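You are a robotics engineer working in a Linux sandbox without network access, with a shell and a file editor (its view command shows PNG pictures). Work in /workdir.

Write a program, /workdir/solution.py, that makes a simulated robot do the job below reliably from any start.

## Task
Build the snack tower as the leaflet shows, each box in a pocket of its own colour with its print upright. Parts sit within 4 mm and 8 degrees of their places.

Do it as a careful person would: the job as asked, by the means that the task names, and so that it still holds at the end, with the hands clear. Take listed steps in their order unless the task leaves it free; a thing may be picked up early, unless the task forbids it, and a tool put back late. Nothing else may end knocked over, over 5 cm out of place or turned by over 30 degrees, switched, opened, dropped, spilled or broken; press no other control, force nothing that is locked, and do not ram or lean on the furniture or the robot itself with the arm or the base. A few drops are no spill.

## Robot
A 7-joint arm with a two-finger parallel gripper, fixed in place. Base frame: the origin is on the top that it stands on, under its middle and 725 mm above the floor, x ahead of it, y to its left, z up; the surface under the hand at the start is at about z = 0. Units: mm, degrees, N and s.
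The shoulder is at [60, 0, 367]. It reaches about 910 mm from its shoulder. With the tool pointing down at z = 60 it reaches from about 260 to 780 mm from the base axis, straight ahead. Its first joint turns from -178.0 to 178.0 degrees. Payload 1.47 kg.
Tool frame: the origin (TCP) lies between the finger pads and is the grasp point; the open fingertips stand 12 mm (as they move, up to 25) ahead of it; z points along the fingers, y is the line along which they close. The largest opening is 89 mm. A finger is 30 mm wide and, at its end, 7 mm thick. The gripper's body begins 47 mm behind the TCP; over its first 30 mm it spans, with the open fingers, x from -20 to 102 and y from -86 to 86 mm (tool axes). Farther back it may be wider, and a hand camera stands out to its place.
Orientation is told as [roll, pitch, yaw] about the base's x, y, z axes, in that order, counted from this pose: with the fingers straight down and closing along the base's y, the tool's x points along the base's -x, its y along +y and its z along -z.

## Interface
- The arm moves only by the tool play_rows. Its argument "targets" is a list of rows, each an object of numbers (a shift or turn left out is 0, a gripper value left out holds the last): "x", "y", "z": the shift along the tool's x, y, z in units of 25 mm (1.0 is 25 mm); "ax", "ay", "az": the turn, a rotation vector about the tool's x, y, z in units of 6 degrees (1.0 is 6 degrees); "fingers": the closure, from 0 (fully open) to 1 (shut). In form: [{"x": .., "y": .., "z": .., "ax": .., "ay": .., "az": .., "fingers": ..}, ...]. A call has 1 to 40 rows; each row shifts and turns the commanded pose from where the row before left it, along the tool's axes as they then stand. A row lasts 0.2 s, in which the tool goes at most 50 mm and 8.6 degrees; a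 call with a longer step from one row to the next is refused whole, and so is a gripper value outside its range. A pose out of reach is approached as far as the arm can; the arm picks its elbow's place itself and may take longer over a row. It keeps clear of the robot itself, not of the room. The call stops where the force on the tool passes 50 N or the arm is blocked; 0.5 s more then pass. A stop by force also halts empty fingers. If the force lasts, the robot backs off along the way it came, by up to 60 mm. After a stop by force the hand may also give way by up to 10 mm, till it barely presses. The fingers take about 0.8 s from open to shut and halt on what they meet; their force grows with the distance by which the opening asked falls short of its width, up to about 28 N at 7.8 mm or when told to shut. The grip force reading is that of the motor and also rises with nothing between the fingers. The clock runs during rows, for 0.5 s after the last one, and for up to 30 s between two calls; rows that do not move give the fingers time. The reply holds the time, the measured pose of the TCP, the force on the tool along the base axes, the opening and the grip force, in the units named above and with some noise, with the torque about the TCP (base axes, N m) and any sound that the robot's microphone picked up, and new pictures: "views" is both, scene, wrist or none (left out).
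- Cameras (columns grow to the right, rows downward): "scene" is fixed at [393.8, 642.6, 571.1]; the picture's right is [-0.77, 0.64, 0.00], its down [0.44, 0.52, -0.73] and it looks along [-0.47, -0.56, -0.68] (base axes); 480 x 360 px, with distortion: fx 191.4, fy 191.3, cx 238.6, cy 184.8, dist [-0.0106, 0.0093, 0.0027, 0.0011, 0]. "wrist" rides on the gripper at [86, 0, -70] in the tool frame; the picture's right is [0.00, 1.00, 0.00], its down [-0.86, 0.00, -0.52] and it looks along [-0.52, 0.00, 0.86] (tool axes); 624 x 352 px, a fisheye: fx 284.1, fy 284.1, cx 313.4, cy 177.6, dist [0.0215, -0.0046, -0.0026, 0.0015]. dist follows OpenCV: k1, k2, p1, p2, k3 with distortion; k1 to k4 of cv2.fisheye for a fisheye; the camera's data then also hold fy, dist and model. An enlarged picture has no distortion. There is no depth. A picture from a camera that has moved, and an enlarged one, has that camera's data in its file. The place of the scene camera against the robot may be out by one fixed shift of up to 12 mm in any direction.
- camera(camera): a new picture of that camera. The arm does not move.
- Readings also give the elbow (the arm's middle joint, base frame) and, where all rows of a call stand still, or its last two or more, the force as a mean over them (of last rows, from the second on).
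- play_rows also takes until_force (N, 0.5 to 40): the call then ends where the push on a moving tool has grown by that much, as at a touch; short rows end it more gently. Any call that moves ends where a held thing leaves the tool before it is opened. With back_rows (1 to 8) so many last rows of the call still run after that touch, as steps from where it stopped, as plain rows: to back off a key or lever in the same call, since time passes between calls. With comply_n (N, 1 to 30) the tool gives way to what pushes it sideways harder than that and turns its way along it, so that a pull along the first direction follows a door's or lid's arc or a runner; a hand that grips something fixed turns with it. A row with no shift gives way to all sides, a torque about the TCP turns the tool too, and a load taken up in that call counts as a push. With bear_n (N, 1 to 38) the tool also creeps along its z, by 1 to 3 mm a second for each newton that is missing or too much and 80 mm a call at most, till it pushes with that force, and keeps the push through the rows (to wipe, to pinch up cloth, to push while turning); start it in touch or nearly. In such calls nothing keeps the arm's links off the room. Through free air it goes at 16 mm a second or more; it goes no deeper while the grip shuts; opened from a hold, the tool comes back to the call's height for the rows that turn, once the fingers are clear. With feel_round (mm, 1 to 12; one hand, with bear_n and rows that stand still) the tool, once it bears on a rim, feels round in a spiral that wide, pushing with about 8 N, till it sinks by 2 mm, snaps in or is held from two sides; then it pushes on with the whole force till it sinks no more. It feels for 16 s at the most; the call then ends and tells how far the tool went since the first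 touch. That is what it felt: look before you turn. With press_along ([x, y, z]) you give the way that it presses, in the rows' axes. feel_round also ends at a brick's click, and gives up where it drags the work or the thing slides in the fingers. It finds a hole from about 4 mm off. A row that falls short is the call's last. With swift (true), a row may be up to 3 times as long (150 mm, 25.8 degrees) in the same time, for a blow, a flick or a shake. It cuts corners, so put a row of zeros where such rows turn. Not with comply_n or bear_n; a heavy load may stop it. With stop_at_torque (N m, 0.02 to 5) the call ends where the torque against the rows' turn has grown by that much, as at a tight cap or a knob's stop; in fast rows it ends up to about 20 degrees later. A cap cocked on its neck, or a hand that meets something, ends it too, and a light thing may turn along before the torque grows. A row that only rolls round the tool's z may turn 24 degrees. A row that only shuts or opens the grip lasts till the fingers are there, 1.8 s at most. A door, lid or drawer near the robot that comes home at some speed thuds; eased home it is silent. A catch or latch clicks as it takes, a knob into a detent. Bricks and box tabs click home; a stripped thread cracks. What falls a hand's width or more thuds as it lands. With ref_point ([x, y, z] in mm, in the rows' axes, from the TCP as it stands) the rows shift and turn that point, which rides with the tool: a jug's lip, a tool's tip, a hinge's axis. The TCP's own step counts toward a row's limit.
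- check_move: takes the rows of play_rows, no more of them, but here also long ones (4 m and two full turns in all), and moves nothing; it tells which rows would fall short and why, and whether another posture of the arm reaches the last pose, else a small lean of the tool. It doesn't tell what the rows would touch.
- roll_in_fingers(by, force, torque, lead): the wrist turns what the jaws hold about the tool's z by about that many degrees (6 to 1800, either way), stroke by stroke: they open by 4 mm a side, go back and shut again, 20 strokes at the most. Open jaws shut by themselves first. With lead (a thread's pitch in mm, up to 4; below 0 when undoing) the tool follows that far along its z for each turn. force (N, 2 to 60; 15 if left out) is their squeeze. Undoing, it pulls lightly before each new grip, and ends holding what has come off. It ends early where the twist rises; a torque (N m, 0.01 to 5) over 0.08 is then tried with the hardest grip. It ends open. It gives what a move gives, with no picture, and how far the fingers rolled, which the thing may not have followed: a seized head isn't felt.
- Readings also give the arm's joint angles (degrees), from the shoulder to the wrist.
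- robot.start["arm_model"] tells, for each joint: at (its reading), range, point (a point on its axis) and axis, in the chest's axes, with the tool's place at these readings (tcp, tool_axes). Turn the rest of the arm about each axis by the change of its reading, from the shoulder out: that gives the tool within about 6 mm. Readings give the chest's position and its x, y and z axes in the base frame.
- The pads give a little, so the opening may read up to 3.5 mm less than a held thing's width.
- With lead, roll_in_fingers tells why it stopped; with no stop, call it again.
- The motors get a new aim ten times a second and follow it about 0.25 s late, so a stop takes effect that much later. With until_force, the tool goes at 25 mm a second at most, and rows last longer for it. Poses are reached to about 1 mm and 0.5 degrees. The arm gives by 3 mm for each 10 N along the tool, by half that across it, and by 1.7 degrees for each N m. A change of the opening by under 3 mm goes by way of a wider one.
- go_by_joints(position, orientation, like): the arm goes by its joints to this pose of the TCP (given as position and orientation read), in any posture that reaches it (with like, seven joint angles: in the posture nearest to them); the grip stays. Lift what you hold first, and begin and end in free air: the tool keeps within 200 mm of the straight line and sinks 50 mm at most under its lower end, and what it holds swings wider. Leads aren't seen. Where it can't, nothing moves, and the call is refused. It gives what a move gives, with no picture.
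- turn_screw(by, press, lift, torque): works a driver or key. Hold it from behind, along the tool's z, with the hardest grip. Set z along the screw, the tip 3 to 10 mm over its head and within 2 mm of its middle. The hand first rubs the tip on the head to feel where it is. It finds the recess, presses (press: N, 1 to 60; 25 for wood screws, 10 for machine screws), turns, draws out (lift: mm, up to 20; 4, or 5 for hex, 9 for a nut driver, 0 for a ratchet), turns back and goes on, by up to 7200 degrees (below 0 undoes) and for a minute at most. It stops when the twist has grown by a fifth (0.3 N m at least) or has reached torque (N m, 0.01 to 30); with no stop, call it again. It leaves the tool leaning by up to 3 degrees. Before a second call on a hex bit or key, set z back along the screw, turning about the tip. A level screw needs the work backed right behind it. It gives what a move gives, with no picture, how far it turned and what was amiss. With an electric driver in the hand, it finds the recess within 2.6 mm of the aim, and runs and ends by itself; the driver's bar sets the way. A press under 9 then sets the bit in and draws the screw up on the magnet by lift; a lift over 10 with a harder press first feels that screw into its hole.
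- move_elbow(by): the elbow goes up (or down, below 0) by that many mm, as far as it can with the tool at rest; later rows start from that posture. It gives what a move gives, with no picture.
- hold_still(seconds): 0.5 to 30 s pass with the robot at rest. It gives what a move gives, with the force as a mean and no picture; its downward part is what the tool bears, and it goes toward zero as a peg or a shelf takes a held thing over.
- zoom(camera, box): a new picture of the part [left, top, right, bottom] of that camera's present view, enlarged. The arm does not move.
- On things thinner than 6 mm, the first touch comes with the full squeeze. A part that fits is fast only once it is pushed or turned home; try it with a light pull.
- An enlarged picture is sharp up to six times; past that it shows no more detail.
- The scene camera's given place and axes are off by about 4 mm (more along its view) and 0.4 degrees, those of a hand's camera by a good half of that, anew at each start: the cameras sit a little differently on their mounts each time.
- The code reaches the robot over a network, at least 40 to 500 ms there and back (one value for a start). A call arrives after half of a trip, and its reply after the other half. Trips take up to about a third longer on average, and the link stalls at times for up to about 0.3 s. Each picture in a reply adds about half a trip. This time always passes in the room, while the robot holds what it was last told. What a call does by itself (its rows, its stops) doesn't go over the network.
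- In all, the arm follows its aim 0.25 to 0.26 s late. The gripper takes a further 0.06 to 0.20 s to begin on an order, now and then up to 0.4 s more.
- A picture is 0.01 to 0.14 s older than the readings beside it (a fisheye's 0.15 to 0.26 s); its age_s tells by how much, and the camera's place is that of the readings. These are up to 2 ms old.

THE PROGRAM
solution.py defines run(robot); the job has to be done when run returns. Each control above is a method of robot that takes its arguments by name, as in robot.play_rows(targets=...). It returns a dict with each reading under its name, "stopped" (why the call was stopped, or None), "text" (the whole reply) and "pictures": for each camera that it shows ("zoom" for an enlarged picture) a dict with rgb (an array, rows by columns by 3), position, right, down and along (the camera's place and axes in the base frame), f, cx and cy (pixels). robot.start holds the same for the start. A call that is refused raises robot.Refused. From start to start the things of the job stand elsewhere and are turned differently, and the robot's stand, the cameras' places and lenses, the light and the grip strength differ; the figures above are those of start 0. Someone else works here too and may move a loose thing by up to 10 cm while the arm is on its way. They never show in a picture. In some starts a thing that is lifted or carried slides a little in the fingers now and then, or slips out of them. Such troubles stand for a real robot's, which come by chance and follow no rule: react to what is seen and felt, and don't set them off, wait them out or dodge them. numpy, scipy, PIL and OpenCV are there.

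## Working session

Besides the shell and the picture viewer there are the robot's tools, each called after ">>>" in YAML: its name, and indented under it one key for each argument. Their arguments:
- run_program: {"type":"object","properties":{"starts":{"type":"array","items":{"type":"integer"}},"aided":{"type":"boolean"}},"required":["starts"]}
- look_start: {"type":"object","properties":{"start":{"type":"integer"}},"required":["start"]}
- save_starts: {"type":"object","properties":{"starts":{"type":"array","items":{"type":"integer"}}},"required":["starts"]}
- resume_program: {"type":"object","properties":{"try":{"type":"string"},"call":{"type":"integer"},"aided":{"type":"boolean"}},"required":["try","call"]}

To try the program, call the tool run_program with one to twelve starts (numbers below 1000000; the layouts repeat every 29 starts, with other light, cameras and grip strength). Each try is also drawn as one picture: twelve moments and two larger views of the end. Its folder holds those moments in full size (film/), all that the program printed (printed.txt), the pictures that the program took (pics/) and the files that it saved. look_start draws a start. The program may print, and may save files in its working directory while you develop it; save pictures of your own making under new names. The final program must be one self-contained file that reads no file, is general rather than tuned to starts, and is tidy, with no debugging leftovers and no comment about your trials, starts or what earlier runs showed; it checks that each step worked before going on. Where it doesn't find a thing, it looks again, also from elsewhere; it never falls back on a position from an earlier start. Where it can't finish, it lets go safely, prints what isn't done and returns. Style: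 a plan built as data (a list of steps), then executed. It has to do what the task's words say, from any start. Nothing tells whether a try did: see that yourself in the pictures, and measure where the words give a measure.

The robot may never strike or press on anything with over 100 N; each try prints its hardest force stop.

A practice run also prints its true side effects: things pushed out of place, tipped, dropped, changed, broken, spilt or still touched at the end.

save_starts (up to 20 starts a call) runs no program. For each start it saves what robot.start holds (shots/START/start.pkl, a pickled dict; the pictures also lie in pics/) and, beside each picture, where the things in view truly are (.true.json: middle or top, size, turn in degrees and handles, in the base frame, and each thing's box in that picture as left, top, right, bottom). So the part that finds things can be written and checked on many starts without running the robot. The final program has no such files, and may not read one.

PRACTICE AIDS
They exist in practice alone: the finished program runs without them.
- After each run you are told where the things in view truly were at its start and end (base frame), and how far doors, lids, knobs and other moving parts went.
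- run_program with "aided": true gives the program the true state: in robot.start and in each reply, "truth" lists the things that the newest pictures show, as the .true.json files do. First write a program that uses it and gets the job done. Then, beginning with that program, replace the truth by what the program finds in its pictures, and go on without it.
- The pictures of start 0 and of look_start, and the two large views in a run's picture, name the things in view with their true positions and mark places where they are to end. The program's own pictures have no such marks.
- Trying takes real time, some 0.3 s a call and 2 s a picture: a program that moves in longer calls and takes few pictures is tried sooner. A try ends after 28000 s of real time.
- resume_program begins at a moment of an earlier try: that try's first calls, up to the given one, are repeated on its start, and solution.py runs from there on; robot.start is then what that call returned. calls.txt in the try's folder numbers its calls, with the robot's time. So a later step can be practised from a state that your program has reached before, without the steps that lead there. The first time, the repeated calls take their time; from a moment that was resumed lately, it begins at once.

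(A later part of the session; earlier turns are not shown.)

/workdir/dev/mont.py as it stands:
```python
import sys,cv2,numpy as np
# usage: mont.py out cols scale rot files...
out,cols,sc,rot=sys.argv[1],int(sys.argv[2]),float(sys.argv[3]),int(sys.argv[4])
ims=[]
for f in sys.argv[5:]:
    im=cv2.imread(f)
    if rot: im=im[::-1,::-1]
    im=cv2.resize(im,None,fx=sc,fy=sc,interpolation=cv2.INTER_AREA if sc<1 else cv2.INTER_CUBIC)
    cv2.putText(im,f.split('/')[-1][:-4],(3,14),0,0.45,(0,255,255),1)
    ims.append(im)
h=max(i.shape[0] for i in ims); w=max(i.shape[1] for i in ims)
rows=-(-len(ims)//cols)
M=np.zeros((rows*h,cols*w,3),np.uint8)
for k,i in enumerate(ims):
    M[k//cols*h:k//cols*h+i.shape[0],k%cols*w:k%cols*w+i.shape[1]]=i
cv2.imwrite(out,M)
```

>>> run_program:
  starts: [0,12,15,25]

```text
start 0: the program ran to its end; ended at 25 s after 28 calls; force stops 0; side effects: none; picture: runs/007_start0/film.png
truly, at the start (base frame, mm): tower base middle [321.0, -197.0, 19.0], turned -65.0 degrees; centre post middle [577.0, 66.0, 50.0], turned -50.0 degrees; red wafer box middle [253.0, 309.0, 20.0], turned 69.0 degrees; blue wafer box middle [486.0, 109.0, 40.0], turned 35.0 degrees; red wafer box middle [316.0, -14.0, 48.0], turned 134.0 degrees; blue wafer box middle [570.0, 225.0, 40.0], turned -110.0 degrees; red wafer box middle [135.0, -289.0, 40.0], turned 66.0 degrees; blue wafer box middle [453.0, 211.0, 40.0], turned -92.0 degrees; red wafer box middle [323.0, 58.0, 48.0], turned -162.0 degrees; blue wafer box middle [209.0, 144.0, 48.0], turned -45.0 degrees; green mint box middle [150.0, -579.0, 9.0], turned 39.0 degrees; green mint box middle [262.0, -495.0, 36.0], turned -15.0 degrees; green mint box middle [74.0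, -558.0, 28.0], turned -125.0 degrees; green mint box middle [434.0, -421.0, 36.0], turned 88.0 degrees; upper tier middle [372.0, -530.0, 37.0], turned -97.0 degrees; flower topper middle [289.0, -710.0, 35.0], turned -88.0 degrees
truly, at the end (base frame, mm): tower base middle [321.0, -197.0, 19.0], turned -65.0 degrees; centre post middle [577.0, 66.0, 50.0], turned -50.0 degrees; red wafer box middle [253.0, 309.0, 20.0], turned 69.0 degrees; blue wafer box middle [486.0, 109.0, 40.0], turned 35.0 degrees; red wafer box middle [316.0, -14.0, 48.0], turned 134.0 degrees; blue wafer box middle [570.0, 225.0, 40.0], turned -110.0 degrees; red wafer box middle [135.0, -289.0, 40.0], turned 66.0 degrees; blue wafer box middle [453.0, 211.0, 40.0], turned -92.0 degrees; red wafer box middle [323.0, 58.0, 48.0], turned -162.0 degrees; blue wafer box middle [209.0, 144.0, 48.0], turned -45.0 degrees; green mint box middle [150.0, -579.0, 9.0], turned 39.0 degrees; green mint box middle [262.0, -495.0, 36.0], turned -15.0 degrees; green mint box middle [74.0, -558.0, 28.0], turned -125.0 degrees; green mint box middle [434.0, -421.0, 36.0], turned 88.0 degrees; upper tier middle [372.0, -530.0, 37.0], turned -97.0 degrees; flower topper middle [289.0, -710.0, 35.0], turned -88.0 degrees
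refused it found no way there; nothing moved [-52. -21.   4. 126.   2.  75. 132.] [-81. -51.   2. 148.   1.  62.  66.]
refused it found no way there; nothing moved [-52. -21.   4. 126.   2.  75. 132.] [-70. -81.  -0. 170.   0.  49.  -0.]
refused it found no way there; nothing moved [-52. -21.   4. 126.   2.  75. 132.] [-30. -81.  -0. 170.   0.  49.  -0.]
refused it found no way there; nothing moved [ 89. -80.   1. 170.   2.  49.  -1.] [130. -81.  -0. 170.   0.  49.  -0.]
real 30.828160285949707 08:05:45 336.8 338.5

start 12: the program ran to its end; ended at 27 s after 29 calls; force stops 1, the hardest at 50 N; side effects: none; picture: runs/007_start12/film.png
truly, at the start (base frame, mm): tower base middle [259.0, 182.0, 19.0], turned -90.0 degrees; centre post middle [393.0, 325.0, 50.0], turned -20.0 degrees; red wafer box middle [221.0, 623.0, 48.0], turned 8.0 degrees; blue wafer box middle [261.0, 325.0, 40.0], turned -131.0 degrees; red wafer box middle [490.0, 630.0, 9.0], turned -65.0 degrees; blue wafer box middle [352.0, 454.0, 48.0], turned -60.0 degrees; red wafer box middle [457.0, 399.0, 40.0], turned -112.0 degrees; blue wafer box middle [254.0, 539.0, 48.0], turned 77.0 degrees; red wafer box middle [485.0, 432.0, 9.0], turned -130.0 degrees; blue wafer box middle [155.0, 676.0, 40.0], turned -165.0 degrees; green mint box middle [423.0, 35.0, 28.0], turned 54.0 degrees; green mint box middle [271.0, -103.0, 36.0], turned 100.0 degrees; green mint box middle [145.0, -194.0, 9.0], turned 121.0 degrees; green mint box middle [143.0, -297.0, 9.0], turned -58.0 degrees; upper tier middle [440.0, -206.0, 37.0], turned 59.0 degrees; flower topper middle [325.0, 30.0, 35.0], turned -60.0 degrees
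truly, at the end (base frame, mm): tower base middle [259.0, 182.0, 19.0], turned -90.0 degrees; centre post middle [393.0, 325.0, 50.0], turned -20.0 degrees; red wafer box middle [221.0, 623.0, 48.0], turned 8.0 degrees; blue wafer box middle [261.0, 325.0, 40.0], turned -131.0 degrees; red wafer box middle [490.0, 630.0, 9.0], turned -65.0 degrees; blue wafer box middle [352.0, 454.0, 48.0], turned -60.0 degrees; red wafer box middle [457.0, 399.0, 40.0], turned -112.0 degrees; blue wafer box middle [254.0, 539.0, 48.0], turned 77.0 degrees; red wafer box middle [485.0, 432.0, 9.0], turned -130.0 degrees; blue wafer box middle [155.0, 676.0, 40.0], turned -165.0 degrees; green mint box middle [423.0, 35.0, 28.0], turned 54.0 degrees; green mint box middle [271.0, -103.0, 36.0], turned 100.0 degrees; green mint box middle [145.0, -194.0, 9.0], turned 121.0 degrees; green mint box middle [143.0, -297.0, 9.0], turned -58.0 degrees; upper tier middle [440.0, -206.0, 37.0], turned 59.0 degrees; flower topper middle [325.0, 30.0, 35.0], turned -60.0 degrees
refused it found no way there; nothing moved [  54.  -18.    6.  123.    2.   75. -121.] [-69. -65.   1. 158.   0.  56. -30.]
refused it found no way there; nothing moved [-29. -50.   3. 147.   1.  62. -61.] [-70. -81.  -0. 170.   0.  49.  -0.]
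refused it found no way there; nothing moved [-29. -50.   3. 147.   1.  62. -61.] [-30. -81.  -0. 170.   0.  49.  -0.]
refused it found no way there; nothing moved [ 89. -80.   1. 170.   1.  49.  -1.] [130. -81.  -0. 170.   0.  49.  -0.]
the force on the tool passed its limit at 50 N (the readings are from after the stop); the commanded pose is now the measured one
real 31.774781465530396 08:05:48 336.8 338.5

start 15: the program ran to its end; ended at 30 s after 30 calls; force stops 0; side effects: none; picture: runs/007_start15/film.png
truly, at the start (base frame, mm): tower base middle [417.0, 348.0, 19.0], turned 95.0 degrees; centre post middle [-104.0, 357.0, 50.0], turned 49.0 degrees; red wafer box middle [264.0, 281.0, 40.0], turned -1.0 degrees; blue wafer box middle [138.0, 537.0, 40.0], turned 140.0 degrees; red wafer box middle [28.0, 555.0, 40.0], turned -126.0 degrees; blue wafer box middle [273.0, 424.0, 40.0], turned 81.0 degrees; red wafer box middle [527.0, 135.0, 40.0], turned 113.0 degrees; blue wafer box middle [156.0, 478.0, 40.0], turned 85.0 degrees; red wafer box middle [-116.0, 265.0, 40.0], turned -178.0 degrees; blue wafer box middle [287.0, 315.0, 16.0], turned 64.0 degrees; green mint box middle [500.0, 64.0, 28.0], turned -154.0 degrees; green mint box middle [497.0, 208.0, 28.0], turned 172.0 degrees; green mint box middle [737.0, 129.0, 28.0], turned 33.0 degrees; green mint box middle [650.0, 494.0, 9.0], turned -13.0 degrees; upper tier middle [804.0, 411.0, 37.0], turned 25.0 degrees; flower topper middle [655.0, 299.0, 43.0], turned 51.0 degrees
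truly, at the end (base frame, mm): tower base middle [417.0, 348.0, 19.0], turned 95.0 degrees; centre post middle [-104.0, 357.0, 50.0], turned 49.0 degrees; red wafer box middle [264.0, 281.0, 40.0], turned -1.0 degrees; blue wafer box middle [138.0, 537.0, 40.0], turned 140.0 degrees; red wafer box middle [28.0, 555.0, 40.0], turned -126.0 degrees; blue wafer box middle [273.0, 424.0, 40.0], turned 81.0 degrees; red wafer box middle [527.0, 135.0, 40.0], turned 113.0 degrees; blue wafer box middle [156.0, 478.0, 40.0], turned 85.0 degrees; red wafer box middle [-116.0, 265.0, 40.0], turned -178.0 degrees; blue wafer box middle [287.0, 315.0, 16.0], turned 64.0 degrees; green mint box middle [500.0, 64.0, 28.0], turned -154.0 degrees; green mint box middle [497.0, 208.0, 28.0], turned 172.0 degrees; green mint box middle [737.0, 129.0, 28.0], turned 33.0 degrees; green mint box middle [650.0, 494.0, 9.0], turned -13.0 degrees; upper tier middle [804.0, 411.0, 37.0], turned 25.0 degrees; flower topper middle [655.0, 299.0, 43.0], turned 51.0 degrees
refused it found no way there; nothing moved [  26.   -2.    7.  108.    0.   75. -147.] [-65. -54.   2. 149.   0.  58. -49.]
refused it found no way there; nothing moved [-17. -29.   3. 129.  -1.  66. -97.] [-70. -80.   0. 170.  -0.  49.   0.]
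refused it found no way there; nothing moved [-45. -55.   2. 150.   1.  58. -49.] [-30. -80.   0. 170.  -0.  49.   0.]
refused it found no way there; nothing moved [ 89. -80.   1. 170.   2.  49.  -1.] [130. -80.   0. 170.  -0.  49.   0.]
real 34.355345726013184 08:05:48 336.8 338.5

start 25: the program ran to its end; ended at 9 s after 19 calls; force stops 0; side effects: none; picture: runs/007_start25/film.png
truly, at the start (base frame, mm): tower base middle [274.0, -299.0, 19.0], turned 180.0 degrees; centre post middle [764.0, -249.0, 50.0], turned 95.0 degrees; red wafer box middle [656.0, -344.0, 48.0], turned -134.0 degrees; blue wafer box middle [598.0, -339.0, 48.0], turned -92.0 degrees; red wafer box middle [655.0, -252.0, 48.0], turned -12.0 degrees; blue wafer box middle [482.0, -492.0, 11.0], turned 155.0 degrees; red wafer box middle [671.0, -546.0, 40.0], turned 152.0 degrees; blue wafer box middle [780.0, -388.0, 40.0], turned 70.0 degrees; red wafer box middle [421.0, -438.0, 40.0], turned -29.0 degrees; blue wafer box middle [421.0, -361.0, 40.0], turned -57.0 degrees; green mint box middle [174.0, -119.0, 28.0], turned -64.0 degrees; green mint box middle [171.0, -451.0, 28.0], turned -164.0 degrees; green mint box middle [38.0, -401.0, 36.0], turned 71.0 degrees; green mint box middle [-279.0, -267.0, 28.0], turned 121.0 degrees; upper tier middle [-140.0, -359.0, 37.0], turned 150.0 degrees; flower topper middle [128.0, -221.0, 35.0], turned 2.0 degrees
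truly, at the end (base frame, mm): tower base middle [274.0, -299.0, 19.0], turned 180.0 degrees; centre post middle [764.0, -249.0, 50.0], turned 95.0 degrees; red wafer box middle [656.0, -344.0, 48.0], turned -134.0 degrees; blue wafer box middle [598.0, -339.0, 48.0], turned -92.0 degrees; red wafer box middle [655.0, -252.0, 48.0], turned -12.0 degrees; blue wafer box middle [482.0, -492.0, 11.0], turned 155.0 degrees; red wafer box middle [671.0, -546.0, 40.0], turned 152.0 degrees; blue wafer box middle [780.0, -388.0, 40.0], turned 70.0 degrees; red wafer box middle [421.0, -438.0, 40.0], turned -29.0 degrees; blue wafer box middle [421.0, -361.0, 40.0], turned -57.0 degrees; green mint box middle [174.0, -119.0, 28.0], turned -64.0 degrees; green mint box middle [171.0, -451.0, 28.0], turned -164.0 degrees; green mint box middle [38.0, -401.0, 36.0], turned 71.0 degrees; green mint box middle [-279.0, -267.0, 28.0], turned 121.0 degrees; upper tier middle [-140.0, -359.0, 37.0], turned 150.0 degrees; flower topper middle [128.0, -221.0, 35.0], turned 2.0 degrees
refused it found no way there; nothing moved [-109.  -80.   -1.  170.   -2.   49.    1.] [-70. -81.  -0. 170.   0.  49.  -0.]
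refused it found no way there; nothing moved [-109.  -80.   -1.  170.   -2.   49.    1.] [-69. -81.  -1. 170.  -1.  49.   1.]
refused it found no way there; nothing moved [-109.  -80.   -1.  170.   -2.   49.    1.] [-69. -81.  -1. 170.  -1.  49.   1.]
refused it found no way there; nothing moved [-109.  -80.   -1.  170.   -2.   49.    1.] [-69. -81.  -1. 170.  -1.  49.   1.]
refused it found no way there; nothing moved [-109.  -80.   -1.  170.   -2.   49.    1.] [-59. -81.  -1. 170.  -1.  49.   1.]
refused it found no way there; nothing moved [-109.  -80.   -1.  170.   -2.   49.    1.] [-61. -81.  -1. 170.  -2.  49.   1.]
refused it found no way there; nothing moved [-109.  -80.   -1.  170.   -2.   49.    1.] [-65. -69.  -1. 167.  -2.  40.   1.]
refused it found no way there; nothing moved [-109.  -80.   -1.  170.   -2.   49.    1.] [-62. -67.  -1. 166.  -1.  38.   1.]
refused it found no way there; nothing moved [-109.  -80.   -1.  170.   -2.   49.    1.] [-69. -67.  -1. 166.  -1.  38.   1.]
refused it found no way there; nothing moved [-109.  -80.   -1.  170.   -2.   49.    1.] [-66. -62.  -1. 165.  -1.  35.   1.]
refused it found no way there; nothing moved [-109.  -80.   -1.  170.   -2.   49.    1.] [-59. -53.  -1. 162.  -1.  28.   1.]
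refused it found no way there; nothing moved [-109.  -80.   -1.  170.   -2.   49.    1.] [-74. -53.  -1. 162.  -1.  28.   1.]
real 10.899732828140259 08:05:27 336.8 338.5
```

```bash
cd /workdir; ls runs
```

```text
002_start1
004_start0
005_start0
006_start0
007_start0
007_start12
007_start15
007_start25
```

```bash
cd /workdir; cat runs/007_start12/calls.txt | tr '\n' ';'; P=runs/007_start15/pics; F=($(ls $P/*zoom.png)); python3 dev/mont.py /tmp/m.png 4 0.62 0 ${F[@]}; python3 dev/mont.py /tmp/m2.png 3 1.1 0 shots/11/pics/000_scene.png shots/15/pics/000_scene.png shots/19/pics/000_scene.png
```

```text
1 1.2 s play_rows;2 3.0 s go_by_joints;3 4.6 s go_by_joints;4 7.1 s go_by_joints;5 7.3 s zoom;6 9.0 s go_by_joints;7 9.1 s zoom;8 10.8 s go_by_joints;9 10.9 s zoom;10 13.1 s go_by_joints;11 13.2 s zoom;12 15.5 s go_by_joints;13 15.6 s zoom;14 17.1 s go_by_joints;15 17.3 s zoom;16 19.0 s go_by_joints;17 19.1 s zoom;18 21.4 s go_by_joints;19 21.5 s zoom;20 23.0 s go_by_joints;21 23.1 s zoom;22 24.7 s go_by_joints;23 24.8 s zoom;24 26.3 s go_by_joints;25 26.4 s zoom;
```

View /tmp/m.png

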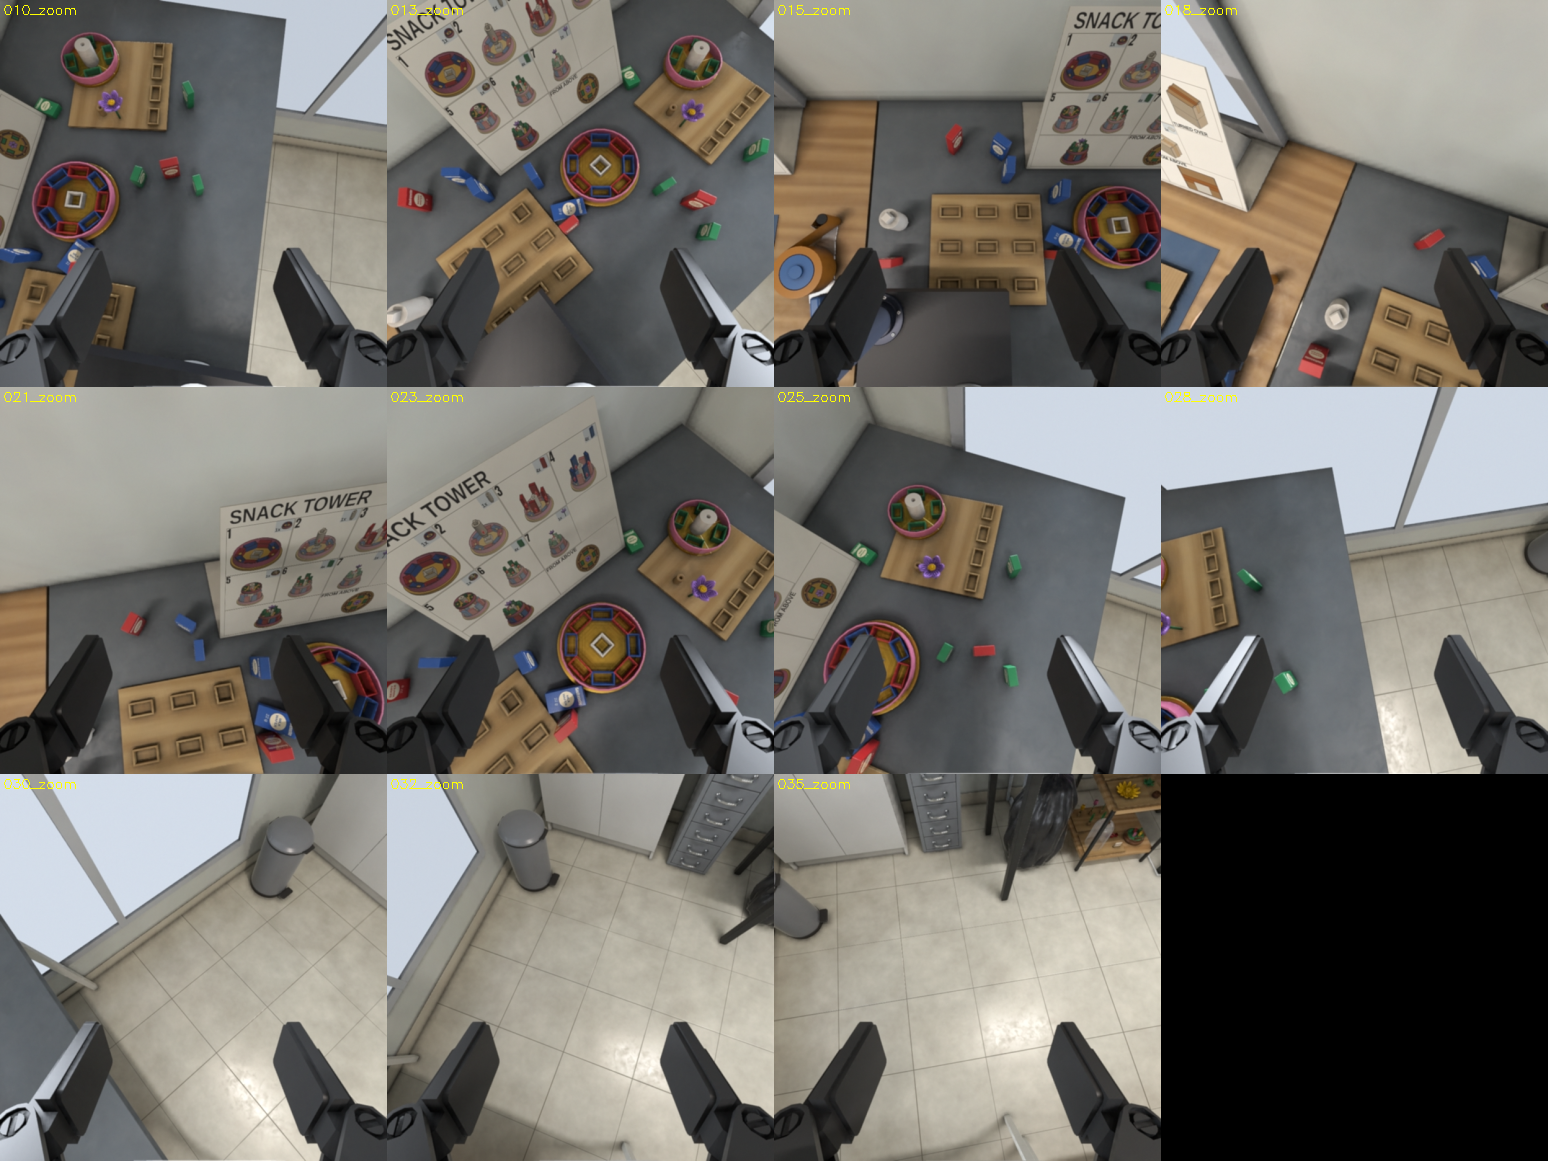

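View /tmp/m2.png

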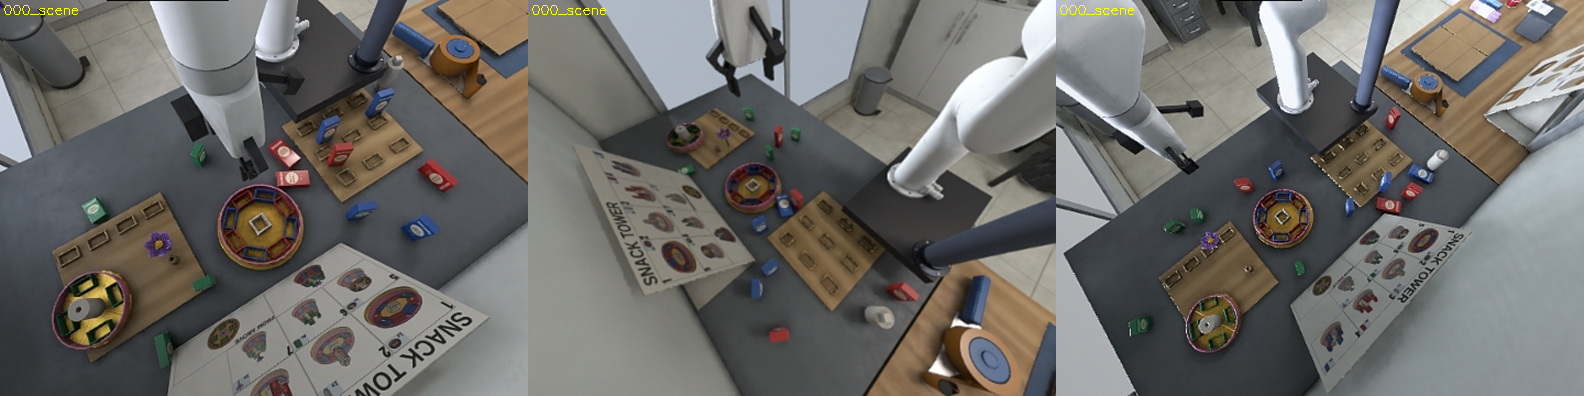

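```bash
cd /workdir; python3 - <<'E'
import json,glob,numpy as np,cv2
for f in sorted(glob.glob('runs/007_start12/pics/*zoom.json')):
    j=json.load(open(f)); p=np.array(j['position']); print(f[-13:],p,'rho %.0f az %.0f'%(np.hypot(p[0]-60,p[1]),np.degrees(np.arctan2(p[1],p[0]-60))))
def proj(j,P):
    d=np.array(P,float)-j['position']; z=d@j['along']
    return np.stack([j['cx']+j['f']*(d@j['right'])/z,j['cy']+j['f']*(d@j['down'])/z],-1)
ims=[]
for f in ['runs/007_start15/pics/015_zoom','runs/007_start15/pics/013_zoom','runs/007_start15/pics/010_zoom','runs/006_start0/pics/018_zoom','shots/11/pics/000_scene','shots/19/pics/000_scene','shots/3/pics/000_scene','shots/13/pics/000_scene']:
    j=json.load(open(f+'.json')); im=cv2.imread(f+'.png'); im=np.clip(im*1.4,0,255).astype(np.uint8)
    for z in (100,):
        cv2.polylines(im,[proj(j,[[-130,-130,z],[140,-130,z],[140,215,z],[-130,215,z]]).astype(np.int32)],True,(0,255,255),1)
    a=np.linspace(0,6.28,30)
    for z in (110,300):
        cv2.polylines(im,[proj(j,np.c_[-90+25*np.cos(a),175+25*np.sin(a),0*a+z]).astype(np.int32)],True,(0,255,0),1)
    ims.append(im[-360:,:480] if im.shape[0]<600 else im[-360:,70:550])
cv2.imwrite('/tmp/m.png',np.vstack([np.hstack(ims[:4]),np.hstack(ims[4:])]))
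E
cat runs/007_start12/calls.txt | tail -5
```

```text
009_zoom.json [355.7  52.2 519.2] rho 300 az 10
011_zoom.json [252.3 229.4 519.8] rho 299 az 50
014_zoom.json [ 60.4 299.9 519.4] rho 300 az 90
017_zoom.json [-103.8  450.7  499. ] rho 480 az 110
019_zoom.json [143.  472.3 499.5] rho 480 az 80
022_zoom.json [367.9 366.5 499.4] rho 479 az 50
024_zoom.json [510.6 163.8 500. ] rho 479 az 20
026_zoom.json [532.9 -83.  499.5] rho 480 az -10
029_zoom.json [ 427.7 -308.   499.3] rho 480 az -40
031_zoom.json [ 223.8 -450.4  499.4] rho 479 az -70
033_zoom.json [  73.9 -476.2  499.8] rho 476 az -88
21 23.1 s zoom
22 24.7 s go_by_joints
23 24.8 s zoom
24 26.3 s go_by_joints
25 26.4 s zoomTraceback (most recent call last):
  File "<stdin>", line 16, in <module>
    return _nx.concatenate(arrs, 1, dtype=dtype, casting=casting)
           ~~~~~~~~~~~~~~~^^^^^^^^^^^^^^^^^^^^^^^^^^^^^^^^^^^^^^^
ValueError: all the input array dimensions except for the concatenation axis must match exactly, but along dimension 0, the array at index 0 has size 360 and the array at index 3 has size 358
```

View /tmp/m.png

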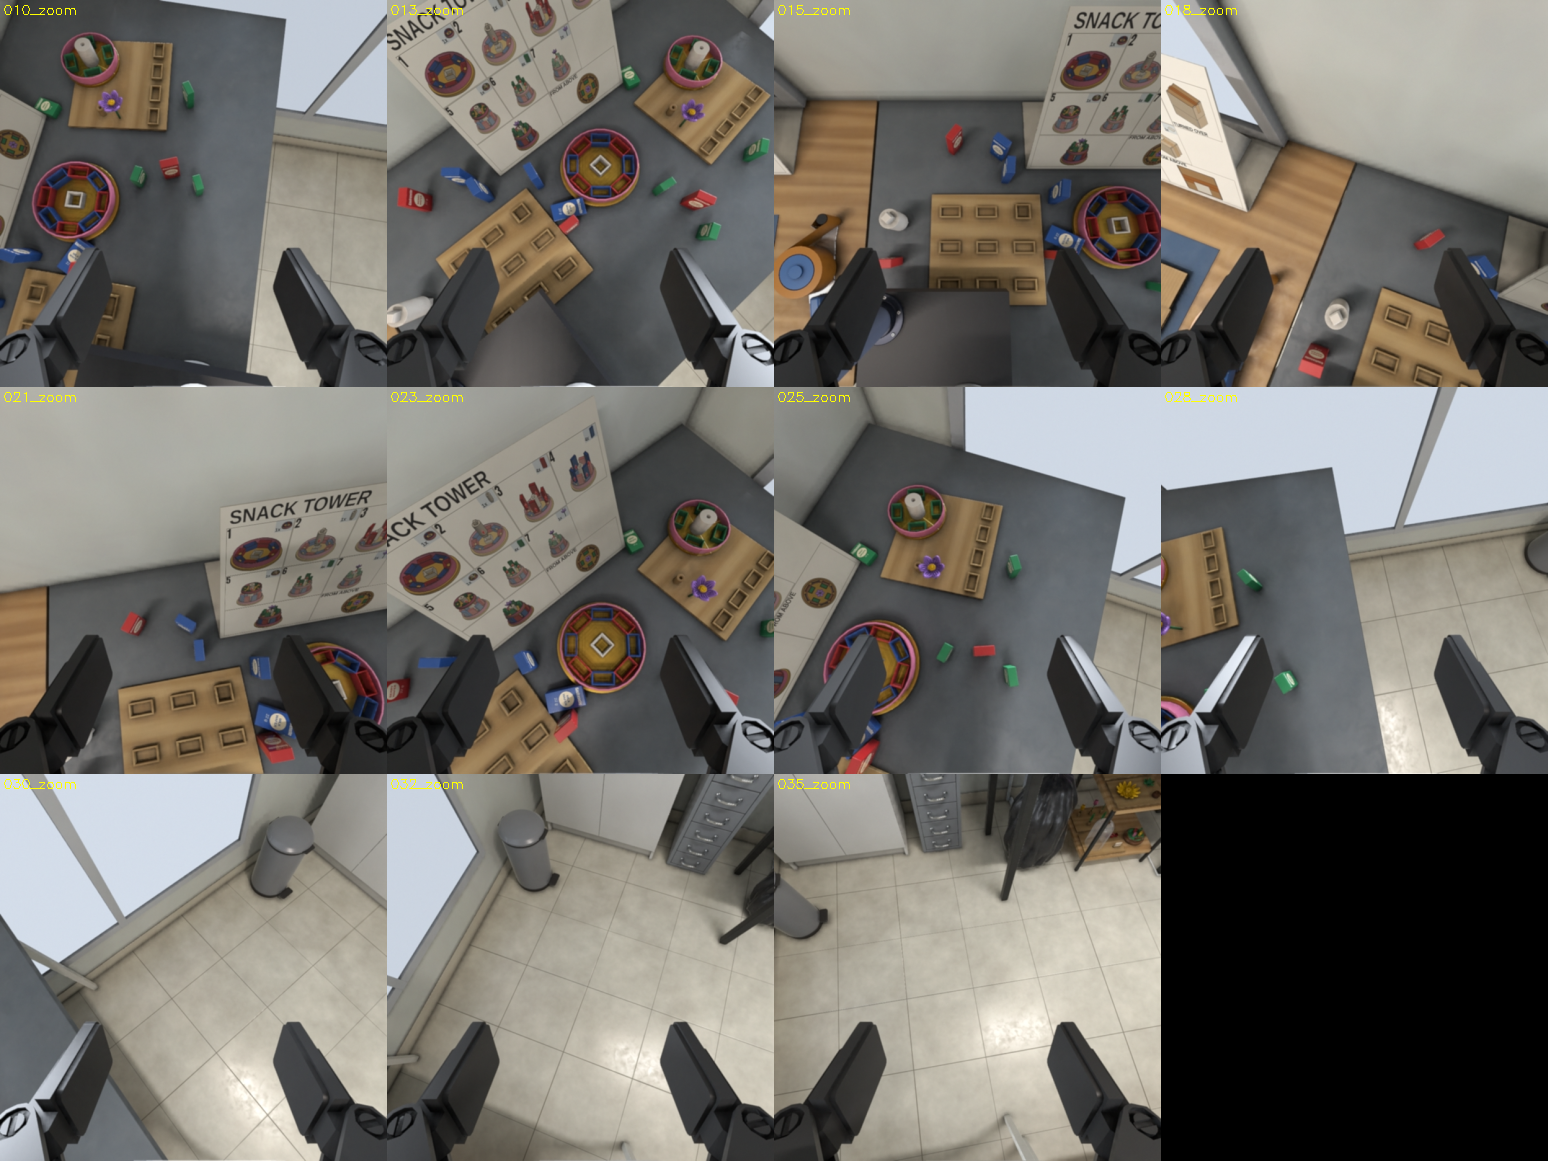

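```bash
cd /workdir; python3 - <<'E'
import json,glob,numpy as np,cv2
def proj(j,P):
    d=np.array(P,float)-j['position']; z=d@j['along']; z=np.where(z>1,z,np.nan)
    return np.stack([j['cx']+j['f']*(d@j['right'])/z,j['cy']+j['f']*(d@j['down'])/z],-1)
outs=[]
for s in (0,12,15):
    xs=np.arange(1100,-500,-3.);ys=np.arange(1000,-1000,-3.)
    X,Y=np.meshgrid(xs,ys,indexing='ij'); P=np.stack([X,Y,0*X],-1)
    acc=np.zeros(X.shape+(3,),np.uint8); best=np.full(X.shape,1e9)
    for f in sorted(glob.glob(f'runs/007_start{s}/pics/*zoom.json')):
        j=json.load(open(f)); im=cv2.imread(f[:-4]+'png'); uv=np.nan_to_num(proj(j,P),nan=-9).astype(np.float32)
        w=cv2.remap(im,uv[...,0],uv[...,1],1)
        ok=(uv>0).all(-1)&(uv<623).all(-1)&((uv[...,1]<395)|(abs(uv[...,0]-312)<125))
        d=np.where(ok,np.hypot(X-j['position'][0],Y-j['position'][1]),1e9); m=d<best; acc[m]=w[m]; best=np.minimum(best,d)
    for v in range(-400,1100,200): cv2.putText(acc,str(v),(0,int((1100-v)/3)),0,.35,(0,255,255)); 
    for v in range(-800,1000,200): cv2.putText(acc,str(v),(int((1000-v)/3),10),0,.35,(0,255,255)); 
    for a in range(-400,1100,200):
        for b in range(-800,1000,200): cv2.circle(acc,(int((1000-b)/3),int((1100-a)/3)),1,(0,255,255),-1)
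    outs.append(acc)
ims=[]
for f in ['runs/007_start15/pics/015_zoom','runs/007_start15/pics/013_zoom','runs/006_start0/pics/018_zoom','shots/19/pics/000_scene']:
    j=json.load(open(f+'.json')); im=cv2.imread(f+'.png'); im=np.clip(im*1.4,0,255).astype(np.uint8)
    cv2.polylines(im,[proj(j,[[-130,-130,100],[140,-130,100],[140,215,100],[-130,215,100]]).astype(np.int32)],True,(0,255,255),1)
    a=np.linspace(0,6.28,30)
    for z in (110,300):
        cv2.polylines(im,[proj(j,np.c_[-90+25*np.cos(a),175+25*np.sin(a),0*a+z]).astype(np.int32)],True,(0,255,0),1)
    ims.append(im[:267,147:480] if im.shape[0]<600 else im[-267:,100:433])
m=np.vstack([np.hstack(ims[:2]),np.hstack(ims[2:])]); m=cv2.resize(m,outs[0].shape[1::-1])
cv2.imwrite('/tmp/m.png',np.vstack([np.hstack(outs[:2]),np.hstack([outs[2],m])]))
E
```

```text
(no output)
```

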